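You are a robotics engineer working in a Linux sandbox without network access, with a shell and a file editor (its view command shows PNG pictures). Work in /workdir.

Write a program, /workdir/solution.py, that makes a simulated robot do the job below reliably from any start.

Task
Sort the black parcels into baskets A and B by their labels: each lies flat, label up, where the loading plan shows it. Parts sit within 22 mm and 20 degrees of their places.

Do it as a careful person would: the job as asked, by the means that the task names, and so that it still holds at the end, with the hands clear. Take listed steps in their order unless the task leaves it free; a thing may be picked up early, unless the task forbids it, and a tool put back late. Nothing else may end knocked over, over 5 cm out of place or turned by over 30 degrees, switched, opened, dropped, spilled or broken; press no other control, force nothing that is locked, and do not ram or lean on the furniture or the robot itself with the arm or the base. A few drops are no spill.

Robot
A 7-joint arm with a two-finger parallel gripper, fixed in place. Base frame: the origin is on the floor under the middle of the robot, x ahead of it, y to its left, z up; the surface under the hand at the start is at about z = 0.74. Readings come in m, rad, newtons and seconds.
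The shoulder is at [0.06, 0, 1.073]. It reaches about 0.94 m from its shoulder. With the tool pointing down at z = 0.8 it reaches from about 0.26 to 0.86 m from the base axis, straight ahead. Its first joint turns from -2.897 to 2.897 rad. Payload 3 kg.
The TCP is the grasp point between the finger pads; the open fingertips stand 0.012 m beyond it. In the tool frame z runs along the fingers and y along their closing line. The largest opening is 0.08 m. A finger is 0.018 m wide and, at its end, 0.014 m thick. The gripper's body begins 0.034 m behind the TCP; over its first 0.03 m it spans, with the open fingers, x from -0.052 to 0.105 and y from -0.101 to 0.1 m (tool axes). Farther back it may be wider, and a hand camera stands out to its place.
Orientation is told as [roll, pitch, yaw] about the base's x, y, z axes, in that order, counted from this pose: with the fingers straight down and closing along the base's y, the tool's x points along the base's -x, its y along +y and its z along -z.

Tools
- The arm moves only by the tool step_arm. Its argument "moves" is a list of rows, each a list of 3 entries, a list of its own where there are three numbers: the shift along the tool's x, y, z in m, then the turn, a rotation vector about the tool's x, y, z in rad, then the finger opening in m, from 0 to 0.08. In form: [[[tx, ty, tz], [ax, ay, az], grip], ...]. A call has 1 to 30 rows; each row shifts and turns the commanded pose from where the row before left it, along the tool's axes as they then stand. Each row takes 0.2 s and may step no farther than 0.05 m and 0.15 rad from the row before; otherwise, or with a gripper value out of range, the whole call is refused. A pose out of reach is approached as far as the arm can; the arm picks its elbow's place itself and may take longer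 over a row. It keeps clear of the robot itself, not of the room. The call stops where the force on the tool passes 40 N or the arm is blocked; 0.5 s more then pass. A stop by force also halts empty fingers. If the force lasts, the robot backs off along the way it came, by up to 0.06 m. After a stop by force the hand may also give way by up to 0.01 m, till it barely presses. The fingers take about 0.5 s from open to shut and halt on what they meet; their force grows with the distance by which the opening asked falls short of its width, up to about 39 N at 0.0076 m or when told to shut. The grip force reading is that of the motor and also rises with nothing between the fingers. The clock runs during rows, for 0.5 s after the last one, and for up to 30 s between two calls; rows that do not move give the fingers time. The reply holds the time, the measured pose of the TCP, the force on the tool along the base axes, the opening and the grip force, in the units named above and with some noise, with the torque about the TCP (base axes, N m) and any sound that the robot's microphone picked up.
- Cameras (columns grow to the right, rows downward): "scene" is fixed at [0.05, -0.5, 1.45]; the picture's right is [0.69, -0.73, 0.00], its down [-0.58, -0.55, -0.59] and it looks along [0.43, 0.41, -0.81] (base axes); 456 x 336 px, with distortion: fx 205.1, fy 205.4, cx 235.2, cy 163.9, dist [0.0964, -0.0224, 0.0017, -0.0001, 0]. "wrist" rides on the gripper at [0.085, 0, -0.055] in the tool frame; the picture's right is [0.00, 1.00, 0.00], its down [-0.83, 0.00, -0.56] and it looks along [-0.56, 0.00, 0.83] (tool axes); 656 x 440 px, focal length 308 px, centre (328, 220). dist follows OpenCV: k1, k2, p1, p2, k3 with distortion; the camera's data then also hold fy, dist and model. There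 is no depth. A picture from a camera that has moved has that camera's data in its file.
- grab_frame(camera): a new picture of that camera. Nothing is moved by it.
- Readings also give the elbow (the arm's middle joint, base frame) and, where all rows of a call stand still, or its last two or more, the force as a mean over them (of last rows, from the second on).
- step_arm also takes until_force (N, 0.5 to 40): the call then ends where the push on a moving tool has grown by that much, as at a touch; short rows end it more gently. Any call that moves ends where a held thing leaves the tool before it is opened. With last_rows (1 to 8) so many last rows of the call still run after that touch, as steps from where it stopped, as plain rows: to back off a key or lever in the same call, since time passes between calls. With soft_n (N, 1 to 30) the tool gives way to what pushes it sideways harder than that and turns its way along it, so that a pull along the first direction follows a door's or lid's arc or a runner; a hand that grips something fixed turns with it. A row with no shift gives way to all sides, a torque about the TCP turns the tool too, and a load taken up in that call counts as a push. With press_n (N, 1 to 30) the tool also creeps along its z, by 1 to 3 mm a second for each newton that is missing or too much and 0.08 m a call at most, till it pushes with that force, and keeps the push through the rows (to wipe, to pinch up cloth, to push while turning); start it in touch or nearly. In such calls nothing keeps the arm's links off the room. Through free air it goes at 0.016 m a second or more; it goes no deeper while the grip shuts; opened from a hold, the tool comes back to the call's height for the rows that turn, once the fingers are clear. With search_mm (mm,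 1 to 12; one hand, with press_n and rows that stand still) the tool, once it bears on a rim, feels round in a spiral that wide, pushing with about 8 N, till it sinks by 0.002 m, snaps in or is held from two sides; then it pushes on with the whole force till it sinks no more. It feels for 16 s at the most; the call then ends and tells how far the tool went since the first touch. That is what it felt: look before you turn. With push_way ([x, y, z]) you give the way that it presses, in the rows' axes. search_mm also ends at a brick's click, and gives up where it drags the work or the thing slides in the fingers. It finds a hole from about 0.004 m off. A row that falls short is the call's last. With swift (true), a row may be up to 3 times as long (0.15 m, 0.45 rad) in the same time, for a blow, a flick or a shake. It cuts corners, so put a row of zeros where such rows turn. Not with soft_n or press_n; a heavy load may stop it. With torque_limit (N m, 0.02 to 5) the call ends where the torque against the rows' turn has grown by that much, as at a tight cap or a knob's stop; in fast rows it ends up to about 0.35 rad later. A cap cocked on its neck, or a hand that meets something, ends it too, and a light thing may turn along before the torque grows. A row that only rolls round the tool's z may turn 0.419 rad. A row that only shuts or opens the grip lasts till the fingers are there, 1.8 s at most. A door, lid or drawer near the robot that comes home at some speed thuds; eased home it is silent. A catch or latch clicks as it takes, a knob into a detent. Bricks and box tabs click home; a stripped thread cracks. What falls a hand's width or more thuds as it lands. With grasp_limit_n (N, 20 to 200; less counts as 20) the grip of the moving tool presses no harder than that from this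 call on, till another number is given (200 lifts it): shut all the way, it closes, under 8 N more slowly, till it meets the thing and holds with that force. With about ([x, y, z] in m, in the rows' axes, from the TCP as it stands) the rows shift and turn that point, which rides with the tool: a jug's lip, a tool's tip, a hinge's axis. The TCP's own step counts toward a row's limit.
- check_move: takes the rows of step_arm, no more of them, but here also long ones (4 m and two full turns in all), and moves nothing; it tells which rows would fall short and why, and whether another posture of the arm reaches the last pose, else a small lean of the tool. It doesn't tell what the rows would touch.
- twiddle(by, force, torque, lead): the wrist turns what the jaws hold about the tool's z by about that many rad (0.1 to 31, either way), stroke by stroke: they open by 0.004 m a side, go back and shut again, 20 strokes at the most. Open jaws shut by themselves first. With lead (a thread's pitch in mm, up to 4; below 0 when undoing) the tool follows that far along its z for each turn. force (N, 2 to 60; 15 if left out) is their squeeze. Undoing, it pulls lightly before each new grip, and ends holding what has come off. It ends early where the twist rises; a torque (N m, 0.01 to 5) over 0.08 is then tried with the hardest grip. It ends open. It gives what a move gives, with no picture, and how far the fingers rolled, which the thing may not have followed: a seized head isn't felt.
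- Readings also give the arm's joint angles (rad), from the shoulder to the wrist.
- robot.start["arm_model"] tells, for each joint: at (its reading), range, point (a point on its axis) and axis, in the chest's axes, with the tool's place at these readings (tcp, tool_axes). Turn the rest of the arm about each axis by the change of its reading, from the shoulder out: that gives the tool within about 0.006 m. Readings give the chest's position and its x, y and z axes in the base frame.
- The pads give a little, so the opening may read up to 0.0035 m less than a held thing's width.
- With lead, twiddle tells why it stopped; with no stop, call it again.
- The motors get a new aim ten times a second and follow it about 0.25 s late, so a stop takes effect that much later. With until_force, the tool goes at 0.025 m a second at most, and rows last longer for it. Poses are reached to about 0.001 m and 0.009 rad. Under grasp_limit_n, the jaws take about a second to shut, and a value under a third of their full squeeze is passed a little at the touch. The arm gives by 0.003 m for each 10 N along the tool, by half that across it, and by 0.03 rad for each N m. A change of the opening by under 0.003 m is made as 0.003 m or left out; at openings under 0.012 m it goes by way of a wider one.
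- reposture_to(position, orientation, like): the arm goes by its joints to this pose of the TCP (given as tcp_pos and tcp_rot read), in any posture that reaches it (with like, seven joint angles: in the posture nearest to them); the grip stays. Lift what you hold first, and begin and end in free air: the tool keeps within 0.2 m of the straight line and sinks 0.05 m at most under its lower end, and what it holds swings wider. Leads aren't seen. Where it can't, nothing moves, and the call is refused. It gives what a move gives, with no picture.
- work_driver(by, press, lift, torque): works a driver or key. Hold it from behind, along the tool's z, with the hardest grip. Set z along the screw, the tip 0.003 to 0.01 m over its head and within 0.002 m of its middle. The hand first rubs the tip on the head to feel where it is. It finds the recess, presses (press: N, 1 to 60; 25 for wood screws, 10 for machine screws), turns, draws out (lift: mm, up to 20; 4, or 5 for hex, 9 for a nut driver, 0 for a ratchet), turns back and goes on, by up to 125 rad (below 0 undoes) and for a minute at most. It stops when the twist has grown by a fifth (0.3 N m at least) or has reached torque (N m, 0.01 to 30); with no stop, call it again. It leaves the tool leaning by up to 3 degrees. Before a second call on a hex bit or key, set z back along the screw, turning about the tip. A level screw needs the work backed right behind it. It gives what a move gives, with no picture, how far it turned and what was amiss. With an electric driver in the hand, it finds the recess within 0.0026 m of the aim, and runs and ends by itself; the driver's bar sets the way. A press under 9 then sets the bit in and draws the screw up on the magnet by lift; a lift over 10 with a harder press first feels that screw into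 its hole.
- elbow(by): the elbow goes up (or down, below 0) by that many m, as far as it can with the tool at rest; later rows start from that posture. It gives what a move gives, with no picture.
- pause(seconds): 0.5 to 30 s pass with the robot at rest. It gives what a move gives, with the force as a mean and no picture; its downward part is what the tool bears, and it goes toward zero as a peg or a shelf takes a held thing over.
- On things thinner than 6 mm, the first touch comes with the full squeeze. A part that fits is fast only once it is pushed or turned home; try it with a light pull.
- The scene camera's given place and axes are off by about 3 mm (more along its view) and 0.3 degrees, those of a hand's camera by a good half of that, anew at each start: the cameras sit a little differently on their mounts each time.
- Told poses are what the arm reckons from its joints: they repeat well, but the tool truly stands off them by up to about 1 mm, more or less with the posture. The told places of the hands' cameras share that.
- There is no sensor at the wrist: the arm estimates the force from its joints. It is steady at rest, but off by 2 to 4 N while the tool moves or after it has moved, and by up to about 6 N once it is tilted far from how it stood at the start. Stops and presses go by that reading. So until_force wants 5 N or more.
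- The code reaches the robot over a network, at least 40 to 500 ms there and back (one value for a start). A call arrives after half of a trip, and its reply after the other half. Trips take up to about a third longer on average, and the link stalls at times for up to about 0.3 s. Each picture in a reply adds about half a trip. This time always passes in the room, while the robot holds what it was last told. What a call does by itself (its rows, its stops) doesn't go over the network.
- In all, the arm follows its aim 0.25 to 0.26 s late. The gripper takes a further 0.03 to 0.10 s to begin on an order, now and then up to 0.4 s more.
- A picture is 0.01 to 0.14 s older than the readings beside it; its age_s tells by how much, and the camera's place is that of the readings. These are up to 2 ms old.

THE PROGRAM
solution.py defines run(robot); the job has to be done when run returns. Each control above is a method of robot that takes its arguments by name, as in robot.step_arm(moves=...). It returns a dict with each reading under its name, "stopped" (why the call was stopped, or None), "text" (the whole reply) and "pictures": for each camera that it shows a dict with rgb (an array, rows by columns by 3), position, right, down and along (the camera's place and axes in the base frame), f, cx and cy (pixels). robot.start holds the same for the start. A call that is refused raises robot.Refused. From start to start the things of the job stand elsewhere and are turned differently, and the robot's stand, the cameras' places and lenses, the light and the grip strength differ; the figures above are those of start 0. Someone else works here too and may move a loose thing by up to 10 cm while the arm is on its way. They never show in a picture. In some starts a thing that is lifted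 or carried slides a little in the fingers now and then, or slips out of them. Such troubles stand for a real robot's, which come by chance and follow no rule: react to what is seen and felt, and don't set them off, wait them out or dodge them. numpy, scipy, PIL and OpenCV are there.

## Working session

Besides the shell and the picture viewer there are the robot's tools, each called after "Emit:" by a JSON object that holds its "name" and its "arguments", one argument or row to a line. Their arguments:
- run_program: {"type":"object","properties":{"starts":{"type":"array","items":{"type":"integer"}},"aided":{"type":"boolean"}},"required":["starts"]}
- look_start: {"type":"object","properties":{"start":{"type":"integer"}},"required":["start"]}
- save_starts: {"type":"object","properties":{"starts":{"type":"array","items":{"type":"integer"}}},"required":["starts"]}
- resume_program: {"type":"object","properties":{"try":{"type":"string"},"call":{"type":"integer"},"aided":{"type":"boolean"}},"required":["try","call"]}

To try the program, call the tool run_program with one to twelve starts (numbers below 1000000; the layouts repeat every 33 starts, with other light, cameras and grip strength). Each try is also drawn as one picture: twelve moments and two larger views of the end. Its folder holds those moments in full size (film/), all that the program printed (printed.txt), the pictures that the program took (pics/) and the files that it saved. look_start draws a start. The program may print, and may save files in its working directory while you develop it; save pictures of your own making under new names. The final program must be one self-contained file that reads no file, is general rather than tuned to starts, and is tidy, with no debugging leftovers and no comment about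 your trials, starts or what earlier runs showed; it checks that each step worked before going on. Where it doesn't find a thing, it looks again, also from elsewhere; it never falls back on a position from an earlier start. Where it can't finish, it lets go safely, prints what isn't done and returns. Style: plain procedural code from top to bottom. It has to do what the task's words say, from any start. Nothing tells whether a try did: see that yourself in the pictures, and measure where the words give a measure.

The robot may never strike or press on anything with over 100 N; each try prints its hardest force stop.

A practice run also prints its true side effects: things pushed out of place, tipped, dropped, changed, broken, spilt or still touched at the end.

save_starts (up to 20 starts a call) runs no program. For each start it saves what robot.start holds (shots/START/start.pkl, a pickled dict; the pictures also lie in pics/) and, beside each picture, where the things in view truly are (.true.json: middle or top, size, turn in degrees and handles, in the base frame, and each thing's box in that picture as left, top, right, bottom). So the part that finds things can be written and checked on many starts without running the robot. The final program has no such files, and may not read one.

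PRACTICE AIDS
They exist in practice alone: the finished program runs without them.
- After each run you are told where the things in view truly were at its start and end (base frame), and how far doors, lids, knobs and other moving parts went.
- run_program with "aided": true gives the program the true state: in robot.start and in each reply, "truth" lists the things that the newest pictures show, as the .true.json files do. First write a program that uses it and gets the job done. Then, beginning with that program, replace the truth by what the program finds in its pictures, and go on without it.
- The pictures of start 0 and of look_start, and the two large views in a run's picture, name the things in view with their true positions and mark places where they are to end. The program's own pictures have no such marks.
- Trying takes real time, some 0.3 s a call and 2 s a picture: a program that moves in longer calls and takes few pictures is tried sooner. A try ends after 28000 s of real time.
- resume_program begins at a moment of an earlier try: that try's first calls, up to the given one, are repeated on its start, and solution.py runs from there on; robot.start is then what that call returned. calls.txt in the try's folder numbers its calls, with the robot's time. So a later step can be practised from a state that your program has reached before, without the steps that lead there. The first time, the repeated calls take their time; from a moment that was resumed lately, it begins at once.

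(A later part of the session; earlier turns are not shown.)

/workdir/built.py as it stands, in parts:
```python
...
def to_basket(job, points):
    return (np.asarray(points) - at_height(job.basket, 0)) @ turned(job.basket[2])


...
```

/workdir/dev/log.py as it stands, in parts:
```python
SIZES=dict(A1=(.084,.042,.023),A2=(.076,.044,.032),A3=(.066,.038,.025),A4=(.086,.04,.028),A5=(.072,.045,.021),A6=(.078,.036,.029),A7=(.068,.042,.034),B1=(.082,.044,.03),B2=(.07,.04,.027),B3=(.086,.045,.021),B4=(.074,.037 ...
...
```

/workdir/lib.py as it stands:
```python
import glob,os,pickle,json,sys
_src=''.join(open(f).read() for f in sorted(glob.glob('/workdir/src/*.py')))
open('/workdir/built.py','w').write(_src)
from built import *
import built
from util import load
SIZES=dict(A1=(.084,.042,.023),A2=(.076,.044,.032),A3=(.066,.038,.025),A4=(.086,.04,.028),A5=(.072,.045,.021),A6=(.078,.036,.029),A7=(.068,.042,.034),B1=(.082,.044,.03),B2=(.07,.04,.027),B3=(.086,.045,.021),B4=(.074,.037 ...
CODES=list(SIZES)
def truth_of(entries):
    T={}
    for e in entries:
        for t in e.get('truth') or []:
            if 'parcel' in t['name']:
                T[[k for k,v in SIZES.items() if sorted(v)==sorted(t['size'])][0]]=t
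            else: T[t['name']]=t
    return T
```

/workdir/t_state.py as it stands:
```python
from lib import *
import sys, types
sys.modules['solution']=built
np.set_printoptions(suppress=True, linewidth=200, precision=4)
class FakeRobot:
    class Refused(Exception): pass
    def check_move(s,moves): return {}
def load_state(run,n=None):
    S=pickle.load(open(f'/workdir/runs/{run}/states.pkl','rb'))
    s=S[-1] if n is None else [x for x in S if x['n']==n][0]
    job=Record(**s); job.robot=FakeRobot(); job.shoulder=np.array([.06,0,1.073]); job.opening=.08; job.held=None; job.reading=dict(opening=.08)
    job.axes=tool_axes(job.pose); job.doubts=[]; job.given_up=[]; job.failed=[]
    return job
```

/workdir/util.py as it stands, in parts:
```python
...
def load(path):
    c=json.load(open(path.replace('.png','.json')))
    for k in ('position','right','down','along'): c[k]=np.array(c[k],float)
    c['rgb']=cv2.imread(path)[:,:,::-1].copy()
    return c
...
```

```bash
cd /workdir && cat > lg.sh <<'EOF'
#!/bin/bash
# compact log
grep -v "the force on the tool changed by as much" runs/$1/printed.txt | grep -v "^in hand: no" | grep -v "^hover rim" | grep -v "^refit" | sed -E 's/ cpu=[0-9]+//; s/up \[-?0\. +-?0\. +1\.\] //; s/size \[[^]]*\] //' | awk '/ push /{print substr($0,1,60); next} {print substr($0,1,'${2:-170}')}'
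EOF
chmod +x lg.sh; ./lg.sh 012_start4 | head -150
```

```text
basket [  0.3045   0.4023 -44.9227] [-0.3 -0.3 -0.9  1.2 -3.8  0.6] 0.98 tags 1.33
blob [-0.0215  0.7254 47.4234  0.0737  0.0343  0.0231] 0.0018 (0, 1, 2) 3 [0.6, np.float32(0.44)]
blob [-0.0215  0.7254 47.4234  0.0737  0.0343  0.0231] 0.0018 (0, 1, 2) 3 [0.6, np.float32(0.44)]
== #44 t=71 n=13 stow A1 [378. 164. 752.] yaw 160 | [(378, 164, 756, -20, 0), (-170, 26, 759, -180, 0)]
   #54 stopped: stopped in row 4: the held thing left the tool; the commanded pose is now the measured one [0.6887, 0.2507, 0.8694] [-1.2, 1.2, -1.0]
Trying again: a move ended early (stopped in row 4: the held thing left the tool; the commanded pose is now the measured one).
== #66 t=105 n=13 stow A1 [379. 167. 752.] yaw 162 | [(379, 167, 756, -18, 0), (-170, 26, 759, -180, 0)]
in hand [ 0.8 -0.9 -2.4] -0.1
== #89 t=150 n=13 push A1 [-168.   27.  755.] yaw 0 | [(-168
== #104 t=178 n=13 carry A7 [283.  67. 756.] yaw -88 | [(293, 68, 759, -178, -18), (385, 100, 759, -178, -18)]
== #123 t=211 n=13 stow A7 [376.  99. 756.] yaw -87 | [(376, 99, 756, 93, 0), (-170, -27, 759, -180, 0)]
   #133 stopped: stopped in row 15: the held thing left the tool; the commanded pose is now the measured one [0.2969, 0.4206, 0.8751] [-0.5, 0.8, -2.3]
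Trying again: a move ended early (stopped in row 15: the held thing left the tool; the commanded pose is now the measured one).
blob [ 0.5701  0.149  14.4337  0.0647  0.0388  0.026 ] 0.0011 (0, 1, 2) 3 [0.6, np.float32(0.36)]
== #154 t=264 n=13 drag A7 [ 92.  94. 759.] yaw 102 | [(131, 67, 790, 60, -17), (131, -3, 790, 60, -17)]
== #168 t=291 n=13 carry A7 [ 92.  25. 759.] yaw 102 | [(83, 23, 760, -168, 0), (366, 178, 757, 162, 0)]
== #187 t=325 n=13 stow A7 [374. 175. 756.] yaw 71 | [(374, 175, 757, -109, 0), (-170, -27, 760, -180, 0)]
== #209 t=364 n=14 push A7 [-169.  -26.  759.] yaw 1 | [(-16
== #224 t=392 n=14 stow A5 [ 445. -150.  751.] yaw -110 | [(445, -150, 756, 70, 0), (-170, -19, 759, -180, 0)]
in hand [ 0.3 -0.9 -0.2] -0.6
== #246 t=433 n=14 push A5 [-169.  -19.  754.] yaw 0 | [(-16
== #258 t=453 n=14 carry None [368.   8. 753.] yaw 59 up [ 0.  0. -1.] | [(376, 22, 759, 59, 45), (405, 122, 789, 149, -45)]
== #277 t=491 n=14 carry None [398. 124. 772.] yaw -167 up [1. 0. 0.] | [(393, 127, 789, -30, -45), (389, 92, 759, -30, 45)]
== #297 t=529 n=14 stow A3 [377. 100. 754.] yaw -31 | [(377, 100, 756, 149, 0), (-170, 28, 759, -180, 0)]
   #308 stopped: stopped in row 4: the held thing left the tool; the commanded pose is now the measured one [0.6413, 0.2087, 0.8701] [0.0, -0.7, -2.1]
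Trying again: a move ended early (stopped in row 4: the held thing left the tool; the commanded pose is now the measured one).
== #320 t=566 n=14 stow A3 [377.  98. 753.] yaw -34 | [(377, 98, 756, 146, 0), (-170, 28, 759, 180, 0)]
== #342 t=608 n=14 carry A2 [-334.  -44.  755.] yaw 180 | [(-334, -44, 759, 180, 18), (-375, -25, 759, 180, 18)]
== #361 t=638 n=14 stow A2 [-373.  -25.  755.] yaw 180 | [(-373, -25, 756, 180, 0), (-75, 27, 759, 0, 0)]
== #384 t=678 n=14 push A2 [-72.  27. 758.] yaw 0 | [(-76, -
== #399 t=706 n=14 carry A6 [-384.  176.  755.] yaw 69 | [(-384, 176, 759, -111, 18), (-375, -25, 759, -111, 18)]
   #410 stopped: stopped in row 8: the held thing left the tool; the commanded pose is now the measured one [0.0867, 0.7208, 0.8392] [0.2, 0.6, -1.9]
Trying again: a move ended early (stopped in row 8: the held thing left the tool; the commanded pose is now the measured one).
blob [ 0.1231  0.7866 68.767   0.028   0.0776  0.0363] 0.0008 (2, 0, 1) 3 [0.6, np.float32(0.37)]
blob [-0.0214  0.7247 51.607   0.0738  0.0356  0.0273] 0.0007 (0, 1, 2) 3 [0.6, np.float32(0.31)]
blob [ 0.1232  0.7866 67.2505  0.0287  0.0772  0.0361] 0.0007 (2, 0, 1) 3 [0.6, np.float32(0.34)]
== #431 t=763 n=13 carry None [-399.  144.  758.] yaw -158 up [0. 1. 0.] | [(-399, 144, 760, 22, 18), (400, 75, 760, -38, 18)]
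Trying again: a move ended early (None).
blob [-0.0224  0.723  50.4935  0.072   0.0358  0.0265] 0.0016 (0, 1, 2) 3 [0.6, np.float32(0.52)]
blob [0.0204 0.6496 8.8805 0.0771 0.0286 0.0367] 0.0008 (0, 2, 1) 3 [0.6, np.float32(0.44)]
== #480 t=859 n=13 carry None [-375.  -25.  758.] yaw 54 up [ 0. -1.  0.] | [(-375, -25, 761, 54, 0), (375, 100, 761, -6, 0)]
== #499 t=898 n=13 carry None [376. 101. 758.] yaw -6 up [ 0. -1. -0.] | [(399, 99, 759, -6, 45), (376, 100, 801, -156, -45)]
== #519 t=937 n=13 carry None [375.  99. 779.] yaw -152 up [ 1. -0.  0.] | [(377, 94, 801, 110, -45), (397, 96, 759, -10, 45)]
   #529 stopped: stopped in row 8: the held thing left the tool; the commanded pose is now the measured one [0.6417, 0.2047, 0.8402] [-0.7, 0.3, -1.0]
Trying again: a move ended early (stopped in row 8: the held thing left the tool; the commanded pose is now the measured one).
blob [ 0.5924  0.1806 36.4586  0.0769  0.0364  0.0284] 0.001 (0, 1, 2) 3 [0.6, np.float32(0.25)]
== #541 t=975 n=13 carry None [361.  45. 754.] yaw 81 up [ 0.  0. -1.] | [(365, 67, 759, 81, 45), (404, 122, 801, 141, -45)]
== #560 t=1012 n=13 carry None [400. 124. 778.] yaw -135 up [1. 0. 0.] | [(396, 127, 801, -37, -45), (393, 86, 759, -37, 45)]
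== #580 t=1050 n=13 stow A6 [376. 100. 755.] yaw 143 | [(376, 100, 756, 143, 0), (-75, -26, 759, 0, 0)]
== #603 t=1094 n=13 push A6 [-72. -25. 758.] yaw 0 | [(-76, 
== #615 t=1115 n=13 carry B1 [-459.  -99.  754.] yaw 166 | [(-459, -99, 756, 166, 0), (-500, -150, 756, 136, 0)]
== #634 t=1149 n=13 stow B1 [-500. -152.  754.] yaw 136 | [(-500, -152, 756, -44, 0), (75, 26, 759, -180, 0)]
   #649 stopped: stopped in row 12: the held thing left the tool; the commanded pose is now the measured one [0.3772, 0.3697, 0.7851] [-1.3, -0.9, 6.9]
Trying again: the parcel is no longer held as it was.
blob [-0.0231  0.7251 52.0327  0.0724  0.0364  0.0269] 0.001 (0, 1, 2) 3 [0.6, np.float32(0.31)]
== #671 t=1217 n=13 push B1 [ 77.  28. 757.] yaw 0 | [(77, -
== #686 t=1248 n=13 stow B5 [-361.   82.  755.] yaw -1 | [(-361, 82, 756, 179, 0), (75, -27, 759, -180, 0)]
== #708 t=1286 n=13 push B5 [ 75. -27. 758.] yaw 0 | [(75, 1
== #720 t=1306 n=13 stow B3 [492. -41. 751.] yaw -141 | [(492, -41, 756, 39, 0), (75, 29, 759, -180, 0)]
   #730 stopped: stopped in row 8: the held thing left the tool; the commanded pose is now the measured one [0.5779, 0.09, 0.8713] [0.1, -0.3, -2.8]
Trying again: a move ended early (stopped in row 8: the held thing left the tool; the commanded pose is now the measured one).
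== #742 t=1344 n=13 stow B3 [444. -34. 751.] yaw -124 | [(444, -34, 756, 56, 0), (75, 29, 759, -180, 0)]
in hand [ 0.1  0.1 -0.6] -0.2
== #764 t=1384 n=13 carry None [-459.   -2.  753.] yaw 97 up [ 0.  0. -1.] | [(-457, -22, 759, -83, 45), (-473, -120, 796, -113, -45)]
   #783 short: row 4, 5, 6, 7, 8 (row 4: joint 2, 7 at its end (1 is at the shoulder); short by 0.002 m and 0.087 rad; anothe
   #784 short: row 4, 5, 6, 7 (row 4: joint 2, 7 at its end (1 is at the shoulder); short by 0.002 m and 0.087 rad; another p
   #785 short: row 4, 5, 6, 7 (row 4: joint 2, 7 at its end (1 is at the shoulder); short by 0.002 m and 0.087 rad; another p
   #786 short: row 4, 5, 6, 7, 8 (row 4: joint 2, 7 at its end (1 is at the shoulder); short by 0.002 m and 0.087 rad; anothe
   #787 short: row 4, 5, 6, 7 (row 4: joint 2, 7 at its end (1 is at the shoulder); short by 0.002 m and 0.087 rad; another p
   #788 short: row 4, 5, 6, 7 (row 4: joint 2, 7 at its end (1 is at the shoulder); short by 0.002 m and 0.087 rad; another p
== #789 t=1421 n=13 carry None [-474. -127.  776.] yaw -52 up [-1.  0.  0.] | [(-474, -127, 796, -111, 0), (-475, -125, 796, -111, 0)]
   #808 short: row 5, 6, 7, 8 (row 5: joint 2, 7 at its end (1 is at the shoulder); short by 0.058 m and 0.035 rad; another p
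   #809 short: row 5, 6, 7 (row 5: joint 2, 7 at its end (1 is at the shoulder); short by 0.058 m and 0.035 rad; another post
   #810 short: row 5, 6, 7 (row 5: joint 2, 7 at its end (1 is at the shoulder); short by 0.058 m and 0.035 rad; another post
   #811 short: row 5, 6, 7, 8 (row 5: joint 2, 7 at its end (1 is at the shoulder); short by 0.058 m and 0.035 rad; another p
   #812 short: row 5, 6, 7 (row 5: joint 2, 7 at its end (1 is at the shoulder); short by 0.058 m and 0.035 rad; another post
   #813 short: row 5, 6, 7 (row 5: joint 2, 7 at its end (1 is at the shoulder); short by 0.058 m and 0.035 rad; another post
== #814 t=1453 n=13 carry None [-473. -126.  776.] yaw -127 up [-1.  0.  0.] | [(-473, -126, 796, -108, 0), (-475, -125, 796, -108, 0)]
   #833 short: row 5, 6, 7 (row 5: joint 2, 7 at its end (1 is at the shoulder); short by 0.061 m and 0.017 rad; another post
   #834 short: row 5, 6, 7 (row 5: joint 2, 7 at its end (1 is at the shoulder); short by 0.061 m and 0.017 rad; another post
   #835 short: row 5, 6, 7 (row 5: joint 2, 7 at its end (1 is at the shoulder); short by 0.061 m and 0.017 rad; another post
   #836 short: row 5, 6, 7 (row 5: joint 2, 7 at its end (1 is at the shoulder); short by 0.061 m and 0.017 rad; another post
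   #837 short: row 5, 6, 7 (row 5: joint 2, 7 at its end (1 is at the shoulder); short by 0.061 m and 0.017 rad; another post
   #838 short: row 5, 6, 7 (row 5: joint 2, 7 at its end (1 is at the shoulder); short by 0.061 m and 0.017 rad; another post
== #839 t=1484 n=13 carry None [-473. -125.  776.] yaw 179 up [-1.  0.  0.] | [(-473, -125, 796, -106, 0), (-475, -125, 796, -106, 0)]
   #858 short: row 5, 6 (row 5: joint 2, 7 at its end (1 is at the shoulder); short by 0.038 m and 0.0 rad; another posture o
   #859 short: row 5, 6 (row 5: joint 2, 7 at its end (1 is at the shoulder); short by 0.038 m and 0.0 rad; another posture o
   #860 short: row 5, 6, 8, 9, 10 (row 5: joint 2, 7 at its end (1 is at the shoulder); short by 0.038 m and 0.0 rad; another
   #861 short: row 5, 6 (row 5: joint 2, 7 at its end (1 is at the shoulder); short by 0.038 m and 0.0 rad; another posture o
   #862 short: row 5, 6 (row 5: joint 2, 7 at its end (1 is at the shoulder); short by 0.038 m and 0.0 rad; another posture o
   #863 short: row 5, 6, 8, 9, 10 (row 5: joint 2, 7 at its end (1 is at the shoulder); short by 0.038 m and 0.0 rad; another
== #864 t=1517 n=13 carry None [-473. -124.  776.] yaw -166 up [-1.  0.  0.] | [(-473, -124, 796, -103, 0), (-475, -125, 796, -103, 0)]
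   #883 short: row 5 (row 5: joint 2, 7 at its end (1 is at the shoulder); short by 0.011 m and 0.017 rad; another posture of
   #884 short: row 5 (row 5: joint 2, 7 at its end (1 is at the shoulder); short by 0.011 m and 0.017 rad; another posture of
   #885 short: row 5 (row 5: joint 2, 7 at its end (1 is at the shoulder); short by 0.011 m and 0.017 rad; another posture of
   #886 short: row 5 (row 5: joint 2, 7 at its end (1 is at the shoulder); short by 0.011 m and 0.017 rad; another posture of
   #887 short: row 5 (row 5: joint 2, 7 at its end (1 is at the shoulder); short by 0.011 m and 0.017 rad; another posture of
   #888 short: row 5 (row 5: joint 2, 7 at its end (1 is at the shoulder); short by 0.011 m and 0.017 rad; another posture of
== #889 t=1549 n=13 carry None [-473. -126.  776.] yaw -128 up [-1.  0.  0.] | [(-473, -126, 796, -101, 0), (-475, -125, 796, -101, 0)]
   #908 short: row 5, 6 (row 5: joint 2, 7 at its end (1 is at the shoulder); short by 0.021 m and 0.017 rad; another posture
   #909 short: row 5, 6 (row 5: joint 2, 7 at its end (1 is at the shoulder); short by 0.021 m and 0.017 rad; another posture
   #910 short: row 5, 6, 8, 9 (row 5: joint 2, 7 at its end (1 is at the shoulder); short by 0.021 m and 0.017 rad; another p
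   #911 short: row 5, 6 (row 5: joint 2, 7 at its end (1 is at the shoulder); short by 0.021 m and 0.017 rad; another posture
   #912 short: row 5, 6 (row 5: joint 2, 7 at its end (1 is at the shoulder); short by 0.021 m and 0.017 rad; another posture
   #913 short: row 5, 6, 8, 9 (row 5: joint 2, 7 at its end (1 is at the shoulder); short by 0.021 m and 0.017 rad; another p
== #914 t=1581 n=13 carry None [-473. -124.  776.] yaw -159 up [-1.  0.  0.] | [(-473, -124, 796, -102, 0), (-475, -125, 796, -102, 0)]
   #933 short: row 5, 6, 7 (row 5: joint 2, 7 at its end (1 is at the shoulder); short by 0.051 m and 0.017 rad; another post
   #934 short: row 5, 6, 7 (row 5: joint 2, 7 at its end (1 is at the shoulder); short by 0.051 m and 0.017 rad; another post
   #935 short: row 5, 6, 7 (row 5: joint 2, 7 at its end (1 is at the shoulder); short by 0.051 m and 0.017 rad; another post
   #936 short: row 5, 6, 7 (row 5: joint 2, 7 at its end (1 is at the shoulder); short by 0.051 m and 0.017 rad; another post
   #937 short: row 5, 6, 7 (row 5: joint 2, 7 at its end (1 is at the shoulder); short by 0.051 m and 0.017 rad; another post
   #938 short: row 5, 6, 7 (row 5: joint 2, 7 at its end (1 is at the shoulder); short by 0.051 m and 0.017 rad; another post
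== #939 t=1613 n=13 carry None [-474. -124.  776.] yaw -89 up [-1.  0.  0.] | [(-474, -124, 796, -105, 0), (-475, -125, 796, -105, 0)]
   #958 short: row 4, 5, 6, 7, 8 (row 4: joint 2, 7 at its end (1 is at the shoulder); short by 0.002 m and 0.052 rad; anothe
   #959 short: row 4, 5, 6, 7 (row 4: joint 2, 7 at its end (1 is at the shoulder); short by 0.002 m and 0.052 rad; another p
   #960 short: row 4, 5, 6, 7 (row 4: joint 2, 7 at its end (1 is at the shoulder); short by 0.002 m and 0.052 rad; another p
   #961 short: row 4, 5, 6, 7, 8 (row 4: joint 2, 7 at its end (1 is at the shoulder); short by 0.002 m and 0.052 rad; anothe
   #962 short: row 4, 5, 6, 7 (row 4: joint 2, 7 at its end (1 is at the shoulder); short by 0.002 m and 0.052 rad; another p
   #963 short: row 4, 5, 6, 7 (row 4: joint 2, 7 at its end (1 is at the shoulder); short by 0.002 m and 0.052 rad; another p
== #964 t=1645 n=13 carry None [-474. -125.  776.] yaw 104 up [-1.  0.  0.] | [(-474, -125, 796, -109, 0), (-475, -125, 796, -109, 0)]
   #983 short: row 4, 5, 6, 7, 8 (row 4: joint 2, 7 at its end (1 is at the shoulder); short by 0.002 m and 0.087 rad; anothe
   #984 short: row 4, 5, 6, 7 (row 4: joint 2, 7 at its end (1 is at the shoulder); short by 0.002 m and 0.087 rad; another p
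   #985 short: row 4, 5, 6, 7 (row 4: joint 2, 7 at its end (1 is at the shoulder); short by 0.002 m and 0.087 rad; another p
   #986 short: row 4, 5, 6, 7, 8 (row 4: joint 2, 7 at its end (1 is at the shoulder); short by 0.002 m and 0.087 rad; anothe
   #987 short: row 4, 5, 6, 7 (row 4: joint 2, 7 at its end (1 is at the shoulder); short by 0.002 m and 0.087 rad; another p
   #988 short: row 4, 5, 6, 7 (row 4: joint 2, 7 at its end (1 is at the shoulder); short by 0.002 m and 0.087 rad; another p
== #989 t=1677 n=13 carry None [-473. -124.  776.] yaw -133 up [-1.  0.  0.] | [(-473, -124, 796, -111, 0), (-475, -125, 796, -111, 0)]
   #1008 short: row 4, 5, 6, 7 (row 4: joint 2, 7 at its end (1 is at the shoulder); short by 0.002 m and 0.122 rad; another p
   #1009 short: row 4, 5, 6, 7 (row 4: joint 2, 7 at its end (1 is at the shoulder); short by 0.002 m and 0.122 rad; another p
   #1010 short: row 4, 5, 6, 7, 8, 9, 10, 11, 12 (row 4: joint 2, 7 at its end (1 is at the shoulder); short by 0.002 m and 0.
   #1011 short: row 4, 5, 6, 7 (row 4: joint 2, 7 at its end (1 is at the shoulder); short by 0.002 m and 0.122 rad; another p
   #1012 short: row 4, 5, 6, 7 (row 4: joint 2, 7 at its end (1 is at the shoulder); short by 0.002 m and 0.122 rad; another p
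   #1013 short: row 4, 5, 6, 7, 8, 9, 10, 11, 12 (row 4: joint 2, 7 at its end (1 is at the shoulder); short by 0.002 m and 0.
== #1014 t=1710 n=13 carry None [-473. -125.  776.] yaw 53 up [-1.  0.  0.] | [(-473, -125, 796, -113, 0), (-475, -125, 796, -113, 0)]
   #1033 short: row 4, 5, 6, 7, 8 (row 4: joint 2, 7 at its end (1 is at the shoulder); short by 0.003 m and 0.14 rad; another
   #1034 short: row 4, 5, 6, 7, 8 (row 4: joint 2, 7 at its end (1 is at the shoulder); short by 0.003 m and 0.14 rad; another
   #1035 short: row 4, 5, 6, 7, 8, 9 (row 4: joint 2, 7 at its end (1 is at the shoulder); short by 0.003 m and 0.14 rad; anot
   #1036 short: row 4, 5, 6, 7, 8 (row 4: joint 2, 7 at its end (1 is at the shoulder); short by 0.003 m and 0.14 rad; another
   #1037 short: row 4, 5, 6, 7, 8 (row 4: joint 2, 7 at its end (1 is at the shoulder); short by 0.003 m and 0.14 rad; another
   #1038 short: row 4, 5, 6, 7, 8, 9 (row 4: joint 2, 7 at its end (1 is at the shoulder); short by 0.003 m and 0.14 rad; anot
== #1039 t=1742 n=13 carry None [-473. -125.  776.] yaw 48 up [-1.  0.  0.] | [(-473, -125, 796, -115, 0), (-475, -125, 796, -115, 0)]
   #1058 short: row 4, 5, 6, 7, 8 (row 4: joint 2, 7 at its end (1 is at the shoulder); short by 0.003 m and 0.14 rad; another
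   #1059 short: row 4, 5, 6, 7, 8 (row 4: joint 2, 7 at its end (1 is at the shoulder); short by 0.003 m and 0.14 rad; another
   #1060 short: row 4, 5, 6, 7, 8, 9 (row 4: joint 2, 7 at its end (1 is at the shoulder); short by 0.003 m and 0.14 rad; anot
   #1061 short: row 4, 5, 6, 7, 8 (row 4: joint 2, 7 at its end (1 is at the shoulder); short by 0.003 m and 0.14 rad; another
   #1062 short: row 4, 5, 6, 7, 8 (row 4: joint 2, 7 at its end (1 is at the shoulder); short by 0.003 m and 0.14 rad; another
   #1063 short: row 4, 5, 6, 7, 8, 9 (row 4: joint 2, 7 at its end (1 is at the shoulder); short by 0.003 m and 0.14 rad; anot
== #1064 t=1774 n=13 carry None [-473. -125.  776.] yaw 79 up [-1.  0.  0.] | [(-473, -125, 796, -115, 0), (-475, -125, 796, -115, 0)]
   #1083 short: row 4, 5, 6, 7 (row 4: joint 2, 7 at its end (1 is at the shoulder); short by 0.002 m and 0.122 rad; another p
   #1084 short: row 4, 5, 6, 7 (row 4: joint 2, 7 at its end (1 is at the shoulder); short by 0.002 m and 0.122 rad; another p
```

```bash
cd /workdir && echo START1; ./lg.sh 012_start1 150 | grep -v " push " | awk '/short:/{n++; if(n>2)next} !/short:/{n=0} {print}' | head -90
```

```text
START1
basket [  0.339    0.3667 -44.8854] [ 1.6 -0.1 -0.1  0.7 -0.6 -1.2] 1.0 tags 0.27
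blob [ 0.049   0.7126 27.6739  0.0729  0.0353  0.0266] 0.0014 (0, 1, 2) 3 [0.6, np.float32(0.53)]
blob [ 0.6793  0.2126 69.6974  0.0352  0.0663  0.0264] 0.0012 (1, 0, 2) 4 [0.6, np.float32(1.51)]
blob [ 0.5983  0.1739 32.4815  0.065   0.0361  0.0254] 0.0009 (0, 1, 2) 3 [0.6, np.float32(0.31)]
== #44 t=58 n=13 stow B1 [-466. -115.  754.] yaw -88 | [(-466, -115, 756, 92, 0), (75, 26, 759, -180, 0)]
== #81 t=120 n=13 stow B5 [-351.   99.  755.] yaw -133 | [(-351, 99, 756, 47, 0), (75, -27, 759, -180, 0)]
== #115 t=176 n=13 stow A1 [481. 165. 752.] yaw -139 | [(481, 165, 756, 41, 0), (-170, 26, 759, -180, 0)]
in hand [-2.7 -1.1 -0.2] 0.5
== #152 t=238 n=13 carry A2 [-321.  -13.  756.] yaw -2 | [(-321, -13, 759, 178, 18), (-450, -125, 759, 148, 18)]
== #171 t=264 n=13 stow A2 [-450. -126.  755.] yaw -32 | [(-450, -126, 756, -32, 0), (-75, 27, 759, 0, 0)]
== #210 t=334 n=13 carry A6 [-316.  185.  755.] yaw 173 | [(-296, 182, 756, -7, 0), (-434, -137, 756, -37, 0)]
   #220 stopped: stopped in row 4: the held thing left the tool; the commanded pose is now the measured one [0.254, 0.7043, 0.8091] [2.5, 2.3, 1.0]
Trying again: a move ended early (stopped in row 4: the held thing left the tool; the commanded pose is now the measured one).
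== #233 t=365 n=13 carry A6 [-310.  189.  755.] yaw 173 | [(-290, 186, 756, -7, 0), (-434, -137, 756, -37, 0)]
   #244 stopped: stopped in row 5: the held thing left the tool; the commanded pose is now the measured one [0.2564, 0.7017, 0.8097] [2.0, 0.6, 1.2]
Trying again: a move ended early (stopped in row 5: the held thing left the tool; the commanded pose is now the measured one).
   #257 short: row 1, 2, 3, 4, 5, 6, 7, 8 (row 1: the arm is stretched; short by 0.007 m and 0.105 rad; another posture of th
   #258 short: row 1, 2, 3, 4, 5, 6, 7, 8, 9, 10 (row 1: the arm is stretched; short by 0.007 m and 0.105 rad; another postur
== #263 t=401 n=13 carry B2 [-302. -131.  754.] yaw -32 | [(-307, -139, 759, -122, 18), (-384, -130, 759, -152, 18)]
== #282 t=429 n=13 stow B2 [-374. -126.  754.] yaw -62 | [(-374, -126, 756, -62, 0), (170, 27, 759, 0, 0)]
== #320 t=496 n=13 carry A4 [-463.  167.  754.] yaw 13 | [(-463, 167, 759, 13, 35), (-400, -125, 759, 43, 35)]
replan
   #325 short: row 1, 2, 3, 4, 5 (row 1: the arm is stretched; short by 0.009 m and 0.279 rad; another posture of the arm rea
   #326 short: row 1, 2, 3, 4 (row 1: the arm is stretched; short by 0.009 m and 0.279 rad; another posture of the arm reache
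== #327 t=504 n=13 carry None [-449.   42.  753.] yaw 72 up [ 0.  0. -1.] | [(-449, 42, 756, 72, 0), (-400, 0, 756, 72, 0)]
== #346 t=532 n=13 carry None [-400.    2.  753.] yaw 72 up [-0.  0. -1.] | [(-394, 21, 759, 72, 45), (-398, 5, 797, -108, -45)]
== #366 t=566 n=13 carry None [-399.   -2.  776.] yaw -177 up [ 1. -0. -0.] | [(-401, -8, 797, 70, -45), (-393, 19, 759, 70, 45)]
== #386 t=602 n=13 stow B4 [-400.    0.  754.] yaw 69 | [(-400, 0, 756, 69, 0), (170, 27, 759, 0, 0)]
   #396 stopped: stopped in row 16: the held thing left the tool; the commanded pose is now the measured one [0.3669, 0.3655, 0.8759] [-0.5, 1.1, 0.8]
Trying again: a move ended early (stopped in row 16: the held thing left the tool; the commanded pose is now the measured one).
blob [ 0.2627  0.4826 -1.9452  0.0378  0.0687  0.0271] 0.0008 (1, 0, 2) 2 [0.6, np.float32(0.75)]
== #417 t=645 n=13 carry None [-135.   29.  757.] yaw 133 up [ 0.  0. -1.] | [(-121, 14, 759, 133, 0), (-381, 6, 756, 73, 0)]
== #436 t=674 n=13 stow B3 [440.  10. 750.] yaw -29 | [(431, 14, 756, 151, 0), (72, 25, 759, -180, 0)]
Trying again: there is no room in the basket for the parcel as it is held.
blob [ 0.5986  0.173  33.0929  0.0644  0.0366  0.0253] 0.001 (0, 1, 2) 2 [0.6, np.float32(0.34)]
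blob [ 0.9151 -0.2005 38.9244  0.0772  0.0261  0.0384] 0.0013 (0, 2, 1) 2 [0.6, np.float32(0.42)]
== #475 t=734 n=14 stow A7 [352. 133. 756.] yaw 23 | [(352, 133, 757, -157, 0), (-169, -27, 760, -180, 0)]
== #512 t=792 n=14 stow A5 [ 455. -136.  752.] yaw 164 | [(455, -136, 756, -16, 0), (-169, -22, 759, -180, 0)]
in hand [-0.8 -1.7 -6.2] 0.4
== #548 t=853 n=14 stow B3 [473.  25. 751.] yaw -29 | [(473, 25, 756, 151, 0), (75, 25, 759, -180, 0)]
== #570 t=887 n=14 carry None [-377.   27.  754.] yaw 71 up [-0.  0. -1.] | [(-383, 9, 759, -109, 45), (-398, 5, 793, -109, -45)]
== #589 t=918 n=14 carry None [-400.   -1.  774.] yaw -176 up [-1. -0. -0.] | [(-402, -7, 793, 69, -45), (-393, 17, 759, 69, 45)]
== #609 t=954 n=14 stow B4 [-400.    3.  754.] yaw -111 | [(-400, 3, 756, -111, 0), (170, 27, 759, 0, 0)]
   #620 stopped: stopped in row 12: the held thing left the tool; the commanded pose is now the measured one [0.1437, 0.5713, 0.8715] [0.1, 0.9, 2.3]
Trying again: a move ended early (stopped in row 12: the held thing left the tool; the commanded pose is now the measured one).
== #641 t=1000 n=14 carry B4 [-307.    6.  754.] yaw -152 | [(-325, -4, 756, 28, 0), (-393, -9, 756, 28, 0)]
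== #661 t=1031 n=14 stow B4 [-375.   -0.  754.] yaw -151 | [(-375, 0, 756, -151, 0), (170, 27, 759, 0, 0)]
   #697 short: row 5, 6, 7, 8, 9, 10, 11, 12, 13 (row 5: the arm is stretched; short by 0.01 m and 0.262 rad; another posture
   #698 short: row 5, 6, 7, 8, 9, 10, 11, 12 (row 5: the arm is stretched; short by 0.013 m and 0.297 rad; another posture of
== #701 t=1092 n=14 carry None [321.  45. 753.] yaw 78 up [ 0.  0. -1.] | [(321, 45, 756, 168, 0), (375, 75, 756, -132, 0)]
== #720 t=1123 n=14 carry None [376.  72. 753.] yaw 140 up [-0.  0. -1.] | [(388, 62, 759, -40, 45), (445, 54, 788, -40, -45)]
== #740 t=1160 n=14 carry None [452.  49. 772.] yaw 153 up [-1.  0.  0.] | [(457, 45, 788, 138, -45), (391, 72, 759, -12, 45)]
== #761 t=1197 n=14 stow A3 [375.  74. 754.] yaw 168 | [(375, 74, 756, -12, 0), (-170, 28, 759, -180, 0)]
in hand [-0.9 -1.2 -0.5] -0.1
   #784 short: row 8, 9, 10, 11, 12, 13 (row 8: the arm is stretched; short by 0.008 m and 0.227 rad; another posture of the 
   #785 short: row 8, 9, 10, 11, 12, 13, 14, 15 (row 8: the arm is stretched; short by 0.012 m and 0.279 rad; another posture
== #788 t=1233 n=14 carry B6 [340. -90. 752.] yaw 11 | [(340, -90, 756, -169, 0), (375, -100, 756, -169, 0)]
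== #807 t=1261 n=14 stow B6 [ 375. -102.  752.] yaw 12 | [(375, -102, 756, 12, 0), (169, -28, 759, 0, 0)]
Trying again: the parcel met something on its way down.
== #851 t=1326 n=14 stow B6 [ 376. -100.  752.] yaw 11 | [(376, -100, 756, 11, 0), (169, -28, 759, 0, 0)]
   #873 short: row 5, 6, 7, 8, 9, 10, 11, 12, 13 (row 5: the arm is stretched; short by 0.01 m and 0.244 rad; another posture
   #874 short: row 5, 6, 7, 8, 9, 10, 11, 12 (row 5: the arm is stretched; short by 0.011 m and 0.279 rad; another posture of
== #877 t=1357 n=14 drag A6 [-292.  191.  754.] yaw 158 | [(-292, 191, 781, -75, 0), (-257, 226, 781, -75, 0)]
== #892 t=1386 n=14 stow A6 [-256.  227.  755.] yaw 158 | [(-256, 227, 756, 158, 0), (-75, -27, 759, 0, 0)]
   #902 stopped: stopped in row 6: the held thing left the tool; the commanded pose is now the measured one [0.3124, 0.6875, 0.8706] [2.5, 1.5, 2.1]
Trying again: a move ended early (stopped in row 6: the held thing left the tool; the commanded pose is now the measured one).
   #914 short: row 5, 6, 7, 8, 9, 10, 11, 12, 13 (row 5: the arm is stretched; short by 0.013 m and 0.332 rad; another postur
   #915 short: row 5, 6, 7, 8, 9, 10, 11, 12 (row 5: the arm is stretched; short by 0.014 m and 0.349 rad; another posture of
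== #920 t=1418 n=13 drag A4 [-465.  167.  753.] yaw 13 | [(-465, 164, 780, 90, -17), (-440, 121, 780, 90, -17)]
   #934 short: row 6, 7, 8, 9, 10, 11 (row 6: the arm is stretched; short by 0.011 m and 0.279 rad; another posture of the ar
   #935 short: row 6, 7, 8, 9, 10, 11, 12, 13 (row 6: the arm is stretched; short by 0.015 m and 0.332 rad; another posture o
== #938 t=1440 n=13 carry A4 [-462.  170.  753.] yaw 13 | [(-442, 174, 759, -167, -30), (-370, 6, 759, 103, -30)]
== #957 t=1472 n=13 stow A4 [-376.   24.  754.] yaw -77 | [(-376, 24, 756, -77, 0), (-75, 27, 759, 0, 0)]
== #992 t=1535 n=13 check
blob [  1.0471  -0.3836 113.7495   0.0929   0.0204   0.0269] 0.0033 (0, 2, 1) 3 [0.6, np.float32(0.57)]
blob [  1.0471  -0.3836 113.7495   0.0929   0.0204   0.0269] 0.0033 (0, 2, 1) 3 [0.6, np.float32(0.57)]
blob [  1.0471  -0.3836 113.7493   0.0929   0.0204   0.0269] 0.0033 (0, 2, 1) 3 [0.6, np.float32(0.57)]
blob [ 1.2787 -0.0951 90.7472  0.0363  0.0767  0.0297] 0.001 (1, 0, 2) 2 [0.6, np.float32(0.37)]
== #1019 t=1577 n=13 check
END # 1023 t 1585.7 cpu 74
A1 -1,-0,0 | A2 -3,-1,1 | A3 -0,-5,0 | A4 -2,6,-0 | A5 1,-7,0 | A7 -1,-2,1 | B1 -1,-5,0 | B2 0,1,1 | B3 0,-8,-0 | B4 -1,5,1 | B5 2,-8,1 | B6 1,2,0 | 
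Not in place: A6.
```

```bash
cd /workdir && echo START7; ./lg.sh 012_start7 150 | grep -v " push " | awk '/short:/{n++; if(n>2)next} !/short:/{n=0} {print}' | head -70; echo START10;  ./lg.sh 012_start10 220 | grep -B4 -A6 -E "Trying|stopped"
```

```text
START7
basket [  0.376    0.4027 -44.9754] [ 1.1  0.1  4.6  1.5 -6.   1.2] 1.0 tags 1.67
blob [ 0.0731  0.6936 38.9445  0.073   0.0364  0.0268] 0.0015 (0, 1, 2) 2 [0.6, np.float32(0.38)]
blob [ 0.5997  0.2202 40.6559  0.0653  0.0364  0.0249] 0.0007 (0, 1, 2) 3 [0.6, np.float32(0.26)]
== #44 t=64 n=13 stow A1 [447. 167. 751.] yaw -27 | [(447, 167, 756, 153, 0), (-170, 26, 759, -180, 0)]
in hand [-0.8  0.4 -1. ] 0.4
== #81 t=127 n=13 carry A7 [319. 187. 755.] yaw -75 | [(319, 187, 756, -165, 0), (350, 175, 756, -165, 0)]
== #100 t=156 n=13 stow A7 [350. 175. 756.] yaw -76 | [(350, 175, 756, 104, 0), (-170, -27, 759, -180, 0)]
== #137 t=220 n=13 stow A5 [488. -56. 754.] yaw 48 | [(488, -56, 756, -132, 0), (-170, -19, 759, -180, 0)]
   #147 stopped: stopped in row 5: the held thing left the tool; the commanded pose is now the measured one [0.6787, 0.0212, 0.8701] [-0.6, -0.2, -0.1
Trying again: a move ended early (stopped in row 5: the held thing left the tool; the commanded pose is now the measured one).
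== #159 t=255 n=13 stow A5 [486. -60. 751.] yaw 56 | [(486, -60, 756, -124, 0), (-170, -19, 759, -180, 0)]
in hand [-0.7  0.1 -4.7] -0.6
== #194 t=320 n=13 carry A2 [-323.  -44.  755.] yaw -1 | [(-323, -44, 759, 179, 18), (-425, -125, 759, -121, 18)]
== #213 t=349 n=13 stow A2 [-426. -124.  755.] yaw 59 | [(-426, -124, 756, 59, 0), (-75, 27, 759, 0, 0)]
== #251 t=415 n=13 carry A4 [-439.  145.  754.] yaw -80 | [(-439, 145, 759, -80, 18), (-400, 100, 759, -110, 18)]
== #271 t=451 n=13 stow A4 [-400.  100.  754.] yaw -110 | [(-400, 100, 756, -110, 0), (-75, 27, 759, 0, 0)]
== #306 t=513 n=13 carry B2 [-317. -121.  754.] yaw -14 | [(-326, -118, 759, 166, 18), (-357, -118, 759, 136, 18)]
   #316 stopped: stopped in row 4: the held thing left the tool; the commanded pose is now the measured one [0.0595, 0.5522, 0.8095] [0.6, 0.8, 0.8]
Trying again: a move ended early (stopped in row 4: the held thing left the tool; the commanded pose is now the measured one).
blob [ 0.0726  0.6917 39.2919  0.072   0.0365  0.0272] 0.0012 (0, 1, 2) 3 [0.6, np.float32(0.64)]
== #341 t=573 n=13 carry B2 [-321. -122.  754.] yaw -9 | [(-331, -121, 759, 171, 18), (-359, -129, 759, -159, 18)]
== #360 t=602 n=13 stow B2 [-351. -125.  754.] yaw 21 | [(-351, -125, 756, 21, 0), (170, 27, 759, 0, 0)]
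== #398 t=668 n=13 carry None [-418.  -10.  754.] yaw 84 up [ 0.  0. -1.] | [(-418, -10, 756, -96, 0), (-375, -25, 756, -96, 0)]
== #418 t=704 n=13 carry None [-375.  -25.  754.] yaw 83 up [ 0.  0. -1.] | [(-377, -45, 759, -97, 45), (-374, -70, 796, -97, -45)]
== #437 t=735 n=13 carry None [-374.  -75.  776.] yaw 40 up [-1.  0.  0.] | [(-375, -81, 796, 81, -45), (-394, -57, 759, -159, 45)]
== #457 t=775 n=13 stow B4 [-376.  -50.  754.] yaw 22 | [(-376, -50, 756, 22, 0), (170, 27, 759, 0, 0)]
in hand [ 5.8 -0.5  5.9] -0.1
== #492 t=836 n=13 carry B1 [-523.  -99.  754.] yaw 111 | [(-523, -99, 756, 111, 0), (-475, -125, 756, 111, 0)]
== #511 t=866 n=13 stow B1 [-474. -127.  754.] yaw 111 | [(-474, -127, 756, -69, 0), (75, 26, 759, -180, 0)]
== #549 t=932 n=13 stow B3 [444.  50. 751.] yaw -150 | [(444, 50, 756, 30, 0), (75, 25, 759, -180, 0)]
in hand [ 0.1  0.4 -0.4] -0.2
== #583 t=994 n=13 carry B5 [-294.  131.  755.] yaw -88 | [(-304, 130, 756, 2, 0), (-383, -30, 756, 32, 0)]
== #603 t=1027 n=13 stow B5 [-375.  -26.  755.] yaw -57 | [(-375, -26, 756, 123, 0), (75, -30, 759, -180, 0)]
== #625 t=1063 n=13 carry B6 [ 307. -111.  753.] yaw -55 | [(313, -119, 759, -55, 18), (381, -133, 759, -55, 18)]
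   #636 stopped: stopped in row 5: the held thing left the tool; the commanded pose is now the measured one [0.5205, 0.0881, 0.8698] [-0.1, -1.1, 1.1]
Trying again: a move ended early (stopped in row 5: the held thing left the tool; the commanded pose is now the measured one).
blob [ 0.5979  0.2191 40.6929  0.0649  0.0367  0.0266] 0.0009 (0, 1, 2) 3 [0.6, np.float32(0.42)]
== #648 t=1101 n=13 drag B4 [155.  46. 752.] yaw 1 | [(154, 2, 775, -15, -17), (172, -28, 775, -15, -17)]
replan
== #653 t=1112 n=13 stow B6 [ 343. -118.  752.] yaw -63 | [(348, -127, 756, -63, 0), (173, -28, 759, 0, 0)]
in hand [ 1.4 -0.3 -0.5] -0.1
== #675 t=1147 n=13 carry None [287.  27. 753.] yaw 86 up [ 0.  0. -1.] | [(287, 27, 759, 176, -18), (375, 0, 759, -124, -18)]
== #695 t=1182 n=13 carry None [375.  -1. 753.] yaw 148 up [ 0. -0. -1.] | [(389, -10, 759, -32, 45), (403, -45, 789, -122, -45)]
== #716 t=1228 n=13 carry None [400. -50. 772.] yaw -41 up [-1.  0. -0.] | [(397, -55, 789, 56, -45), (401, -34, 759, 86, 45)]
== #736 t=1266 n=13 stow A3 [401. -47. 754.] yaw -93 | [(401, -47, 756, 87, 0), (-170, 29, 759, -180, 0)]
in hand [-0.3  0.7 -0.9] -0.6
== #757 t=1301 n=13 check
== #784 t=1343 n=13 check
END # 788 t 1351.2 cpu 61
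A1 -0,-0,0 | A2 -2,1,0 | A3 -0,-2,-0 | A4 1,5,-1 | A5 -0,-4,-0 | A6 -239,321,-161 | A7 1,1,-0 | B1 2,-1,0 | B2 -2,1,1 | B3 2,4,-0 | B4 3,10,1 | B5 0,3
Not in place: A6.
START10
blob [ 0.6317  0.2329 22.3614  0.0652  0.037   0.0226] 0.0007 (0, 1, 2) 4 [0.6, np.float32(0.29)]
== #44 t=56 n=13 stow A2 [-302.  -34.  755.] yaw 21 | [(-311, -38, 756, 21, 0), (-85, 27, 759, 0, 0)]
== #66 t=89 n=13 push A2 [-77.  27. 758.] yaw 0 | [(-77, -27
== #81 t=113 n=13 stow B2 [-313. -136.  754.] yaw 42 | [(-313, -136, 756, 42, 0), (171, 27, 759, 0, 0)]
   #89 stopped: stopped in row 1: the force on the tool passed its limit at 40 N (the readings are from after the stop); the commanded pose is now the measured one [0.02, 0.5644, 0.7568] [1.9, 2.8, 0.6]
in hand [ 0.4  0.4 -0.7] 0.4
== #103 t=145 n=13 push B2 [170.  28. 757.] yaw -1 | [(169, 
== #118 t=170 n=13 stow B6 [361. -95. 752.] yaw -107 | [(361, -95, 756, -107, 0), (170, -26, 759, 0, 0)]
in hand [1.4 0.1 0.1] 0.6
== #142 t=214 n=13 push B6 [170. -26. 755.] yaw 0 | [(169, 1
== #154 t=233 n=13 stow A1 [448. 113. 752.] yaw 123 | [(448, 113, 756, -57, 0), (-170, 26, 759, -180, 0)]
```

```bash
cd /workdir; cat > t_1.py <<'EOF'
from t_state import *
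for run in ('012_start0','012_start1','012_start4','012_start5','012_start7','012_start10'):
    S=pickle.load(open(f'runs/{run}/states.pkl','rb'))
    job=load_state(run,S[0]['n'])
    print(run,'robot',to_basket(job,np.zeros(3))[:2].round(2),'board',to_basket(job,job.board)[[0,2],:2].round(2).tolist())
    print('   ',[(p.code,*(to_basket(job,p.centre)[:2]*1e3).round().astype(int).tolist(),round(np.linalg.norm(p.centre[:2]),2).item()) for p in sorted(job.parcels,key=lambda p:p.code or '')])
    print('   H err',{c:(round((pl.size[2]-SIZES[c][2])*1e3,1).item(),None if pl.label is None else (pl.label*1e3).round().tolist()) for c,pl in sorted(S[-1]['places'].items())})
EOF
python3 t_1.py
```

```text
012_start0 robot [-0.08 -0.5 ] board [[-0.28, 0.2], [0.13, 0.25]]
    [(None, -436, -31, 0.59), (None, 318, 50, 0.68), ('A1', 496, 63, 0.8), ('A2', -303, -34, 0.52), ('A4', -441, 147, 0.74), ('A5', 504, -72, 0.72), ('A6', -307, 150, 0.69), ('A7', 351, 248, 0.86), ('B1', -518, -135, 0.57), ('B2', -340, -145, 0.44), ('B3', 394, 47, 0.72), ('B5', -303, 63, 0.61), ('B6', 320, -128, 0.55)]
   H err {'A1': (0.1, [55.0, 28.0]), 'A2': (-1.9, [55.0, 30.0]), 'A3': (0.7, [48.0, 26.0]), 'A4': (-1.4, [55.0, 27.0]), 'A5': (-0.0, [53.0, 30.0]), 'A6': (0.4, [55.0, 24.0]), 'A7': (-2.7, [50.0, 29.0]), 'B1': (-1.3, [55.0, 30.0]), 'B2': (0.6, [51.0, 27.0]), 'B3': (0.5, [55.0, 30.0]), 'B4': (0.9, [54.0, 25.0]), 'B5': (-1.8, [48.0, 28.0]), 'B6': (-0.5, [55.0, 29.0])}
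012_start1 robot [ 0.02 -0.5 ] board [[-0.13, 0.22], [0.28, 0.26]]
    [(None, -450, 40, 0.71), (None, 350, 131, 0.71), (None, 320, 46, 0.62), ('A1', 481, 166, 0.81), ('A2', -320, -12, 0.59), ('A4', -465, 167, 0.82), ('A5', 455, -133, 0.57), ('A6', -317, 185, 0.76), ('B1', -466, -115, 0.62), ('B2', -302, -130, 0.49), ('B3', 439, 10, 0.66), ('B5', -351, 98, 0.7), ('B6', 340, -90, 0.52)]
   H err {'A1': (0.9, [55.0, 29.0]), 'A2': (-1.9, [55.0, 30.0]), 'A3': (1.0, [48.0, 26.0]), 'A4': (-0.9, [55.0, 27.0]), 'A5': (1.1, [53.0, 30.0]), 'A6': (0.5, [55.0, 24.0]), 'A7': (-1.2, [50.0, 29.0]), 'B1': (-0.5, [54.0, 30.0]), 'B2': (0.3, [51.0, 27.0]), 'B3': (1.0, [55.0, 30.0]), 'B4': (1.3, [54.0, 25.0]), 'B5': (-0.6, [49.0, 28.0]), 'B6': (0.6, [55.0, 29.0])}
012_start4 robot [ 0.07 -0.5 ] board [[-0.29, 0.26], [0.13, 0.26]]
    [(None, -459, -1, 0.73), (None, -459, -1, 0.73), ('A1', 378, 164, 0.73), ('A2', -334, -43, 0.61), ('A4', -502, 119, 0.84), ('A5', 443, -147, 0.51), ('A6', -385, 175, 0.81), ('A7', 282, 67, 0.61), ('B1', -460, -98, 0.66), ('B2', -327, -133, 0.54), ('B3', 491, -40, 0.62), ('B5', -364, 85, 0.73), ('B6', 329, -83, 0.49)]
   H err {'A1': (0.5, [55.0, 28.0]), 'A2': (-1.1, [55.0, 30.0]), 'A3': (0.3, [48.0, 26.0]), 'A4': (-1.0, [54.0, 27.0]), 'A5': (0.4, [52.0, 30.0]), 'A6': (0.8, [54.0, 24.0]), 'A7': (-1.2, [49.0, 28.0]), 'B1': (-1.3, [55.0, 30.0]), 'B2': (1.0, [51.0, 27.0]), 'B3': (0.9, [55.0, 29.0]), 'B4': (0.5, [54.0, 25.0]), 'B5': (-1.4, [48.0, 28.0]), 'B6': (0.6, [55.0, 29.0])}
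012_start5 robot [-0.08 -0.5 ] board [[-0.16, 0.26], [0.25, 0.22]]
    [(None, -395, 60, 0.65), (None, 295, 16, 0.64), ('A1', 415, 242, 0.89), ('A2', -336, -36, 0.53), ('A4', -374, 336, 0.89), ('A5', 482, -117, 0.68), ('A6', -232, 260, 0.78), ('A7', 322, 172, 0.78), ('B1', -465, -101, 0.56), ('B2', -327, -131, 0.45), ('B3', 438, 104, 0.8), ('B5', -314, 102, 0.65), ('B6', 348, -82, 0.6)]
   H err {'A1': (1.4, [54.0, 28.0]), 'A2': (-1.7, [54.0, 30.0]), 'A3': (0.9, [48.0, 25.0]), 'A4': (-0.9, [54.0, 27.0]), 'A5': (0.0, [52.0, 29.0]), 'A6': (-0.6, [55.0, 24.0]), 'A7': (-2.9, [50.0, 28.0]), 'B1': (-1.8, [55.0, 30.0]), 'B2': (0.1, [51.0, 27.0]), 'B3': (0.4, [54.0, 29.0]), 'B4': (0.4, [54.0, 25.0]), 'B5': (-1.9, [48.0, 28.0]), 'B6': (-0.7, [55.0, 29.0])}
012_start7 robot [ 0.02 -0.55] board [[-0.21, 0.21], [0.2, 0.21]]
    [(None, -420, -8, 0.7), (None, 287, 29, 0.64), ('A1', 447, 167, 0.84), ('A2', -323, -43, 0.61), ('A4', -439, 145, 0.83), ('A5', 488, -56, 0.68), ('A6', -314, 288, 0.9), ('A7', 319, 188, 0.8), ('B1', -524, -100, 0.71), ('B2', -317, -121, 0.54), ('B3', 444, 48, 0.73), ('B5', -293, 131, 0.75), ('B6', 308, -110, 0.53)]
   H err {'A1': (1.4, [54.0, 28.0]), 'A2': (-1.8, [55.0, 30.0]), 'A3': (1.3, [48.0, 25.0]), 'A4': (-0.1, [54.0, 27.0]), 'A5': (0.7, [52.0, 30.0]), 'A6': (2.5, [55.0, 25.0]), 'A7': (-0.9, [49.0, 28.0]), 'B1': (-0.9, [54.0, 29.0]), 'B2': (1.1, [50.0, 27.0]), 'B3': (1.0, [55.0, 29.0]), 'B4': (-8.2, [58.0, 26.0]), 'B5': (-0.9, [48.0, 27.0]), 'B6': (0.2, [55.0, 29.0])}
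012_start10 robot [ 0.07 -0.55] board [[-0.14, 0.19], [0.28, 0.21]]
    [(None, -422, -24, 0.72), (None, 353, 61, 0.67), ('A1', 448, 113, 0.76), ('A2', -302, -34, 0.64), ('A4', -372, 178, 0.85), ('A5', 441, -89, 0.59), ('A6', -261, 230, 0.85), ('A7', 348, 243, 0.84), ('B1', -506, 54, 0.84), ('B2', -314, -136, 0.56), ('B3', 464, 15, 0.69), ('B5', -319, 82, 0.74), ('B6', 361, -94, 0.54)]
   H err {'A1': (0.5, [55.0, 28.0]), 'A2': (-1.6, [54.0, 30.0]), 'A3': (-0.5, [48.0, 26.0]), 'A4': (-1.8, [55.0, 27.0]), 'A5': (0.1, [52.0, 29.0]), 'A6': (0.5, [55.0, 24.0]), 'A7': (-1.8, [50.0, 28.0]), 'B1': (-1.3, [55.0, 29.0]), 'B2': (1.1, [51.0, 27.0]), 'B3': (0.2, [55.0, 29.0]), 'B4': (0.6, [54.0, 25.0]), 'B5': (-2.0, [48.0, 28.0]), 'B6': (0.2, [55.0, 29.0])}
```

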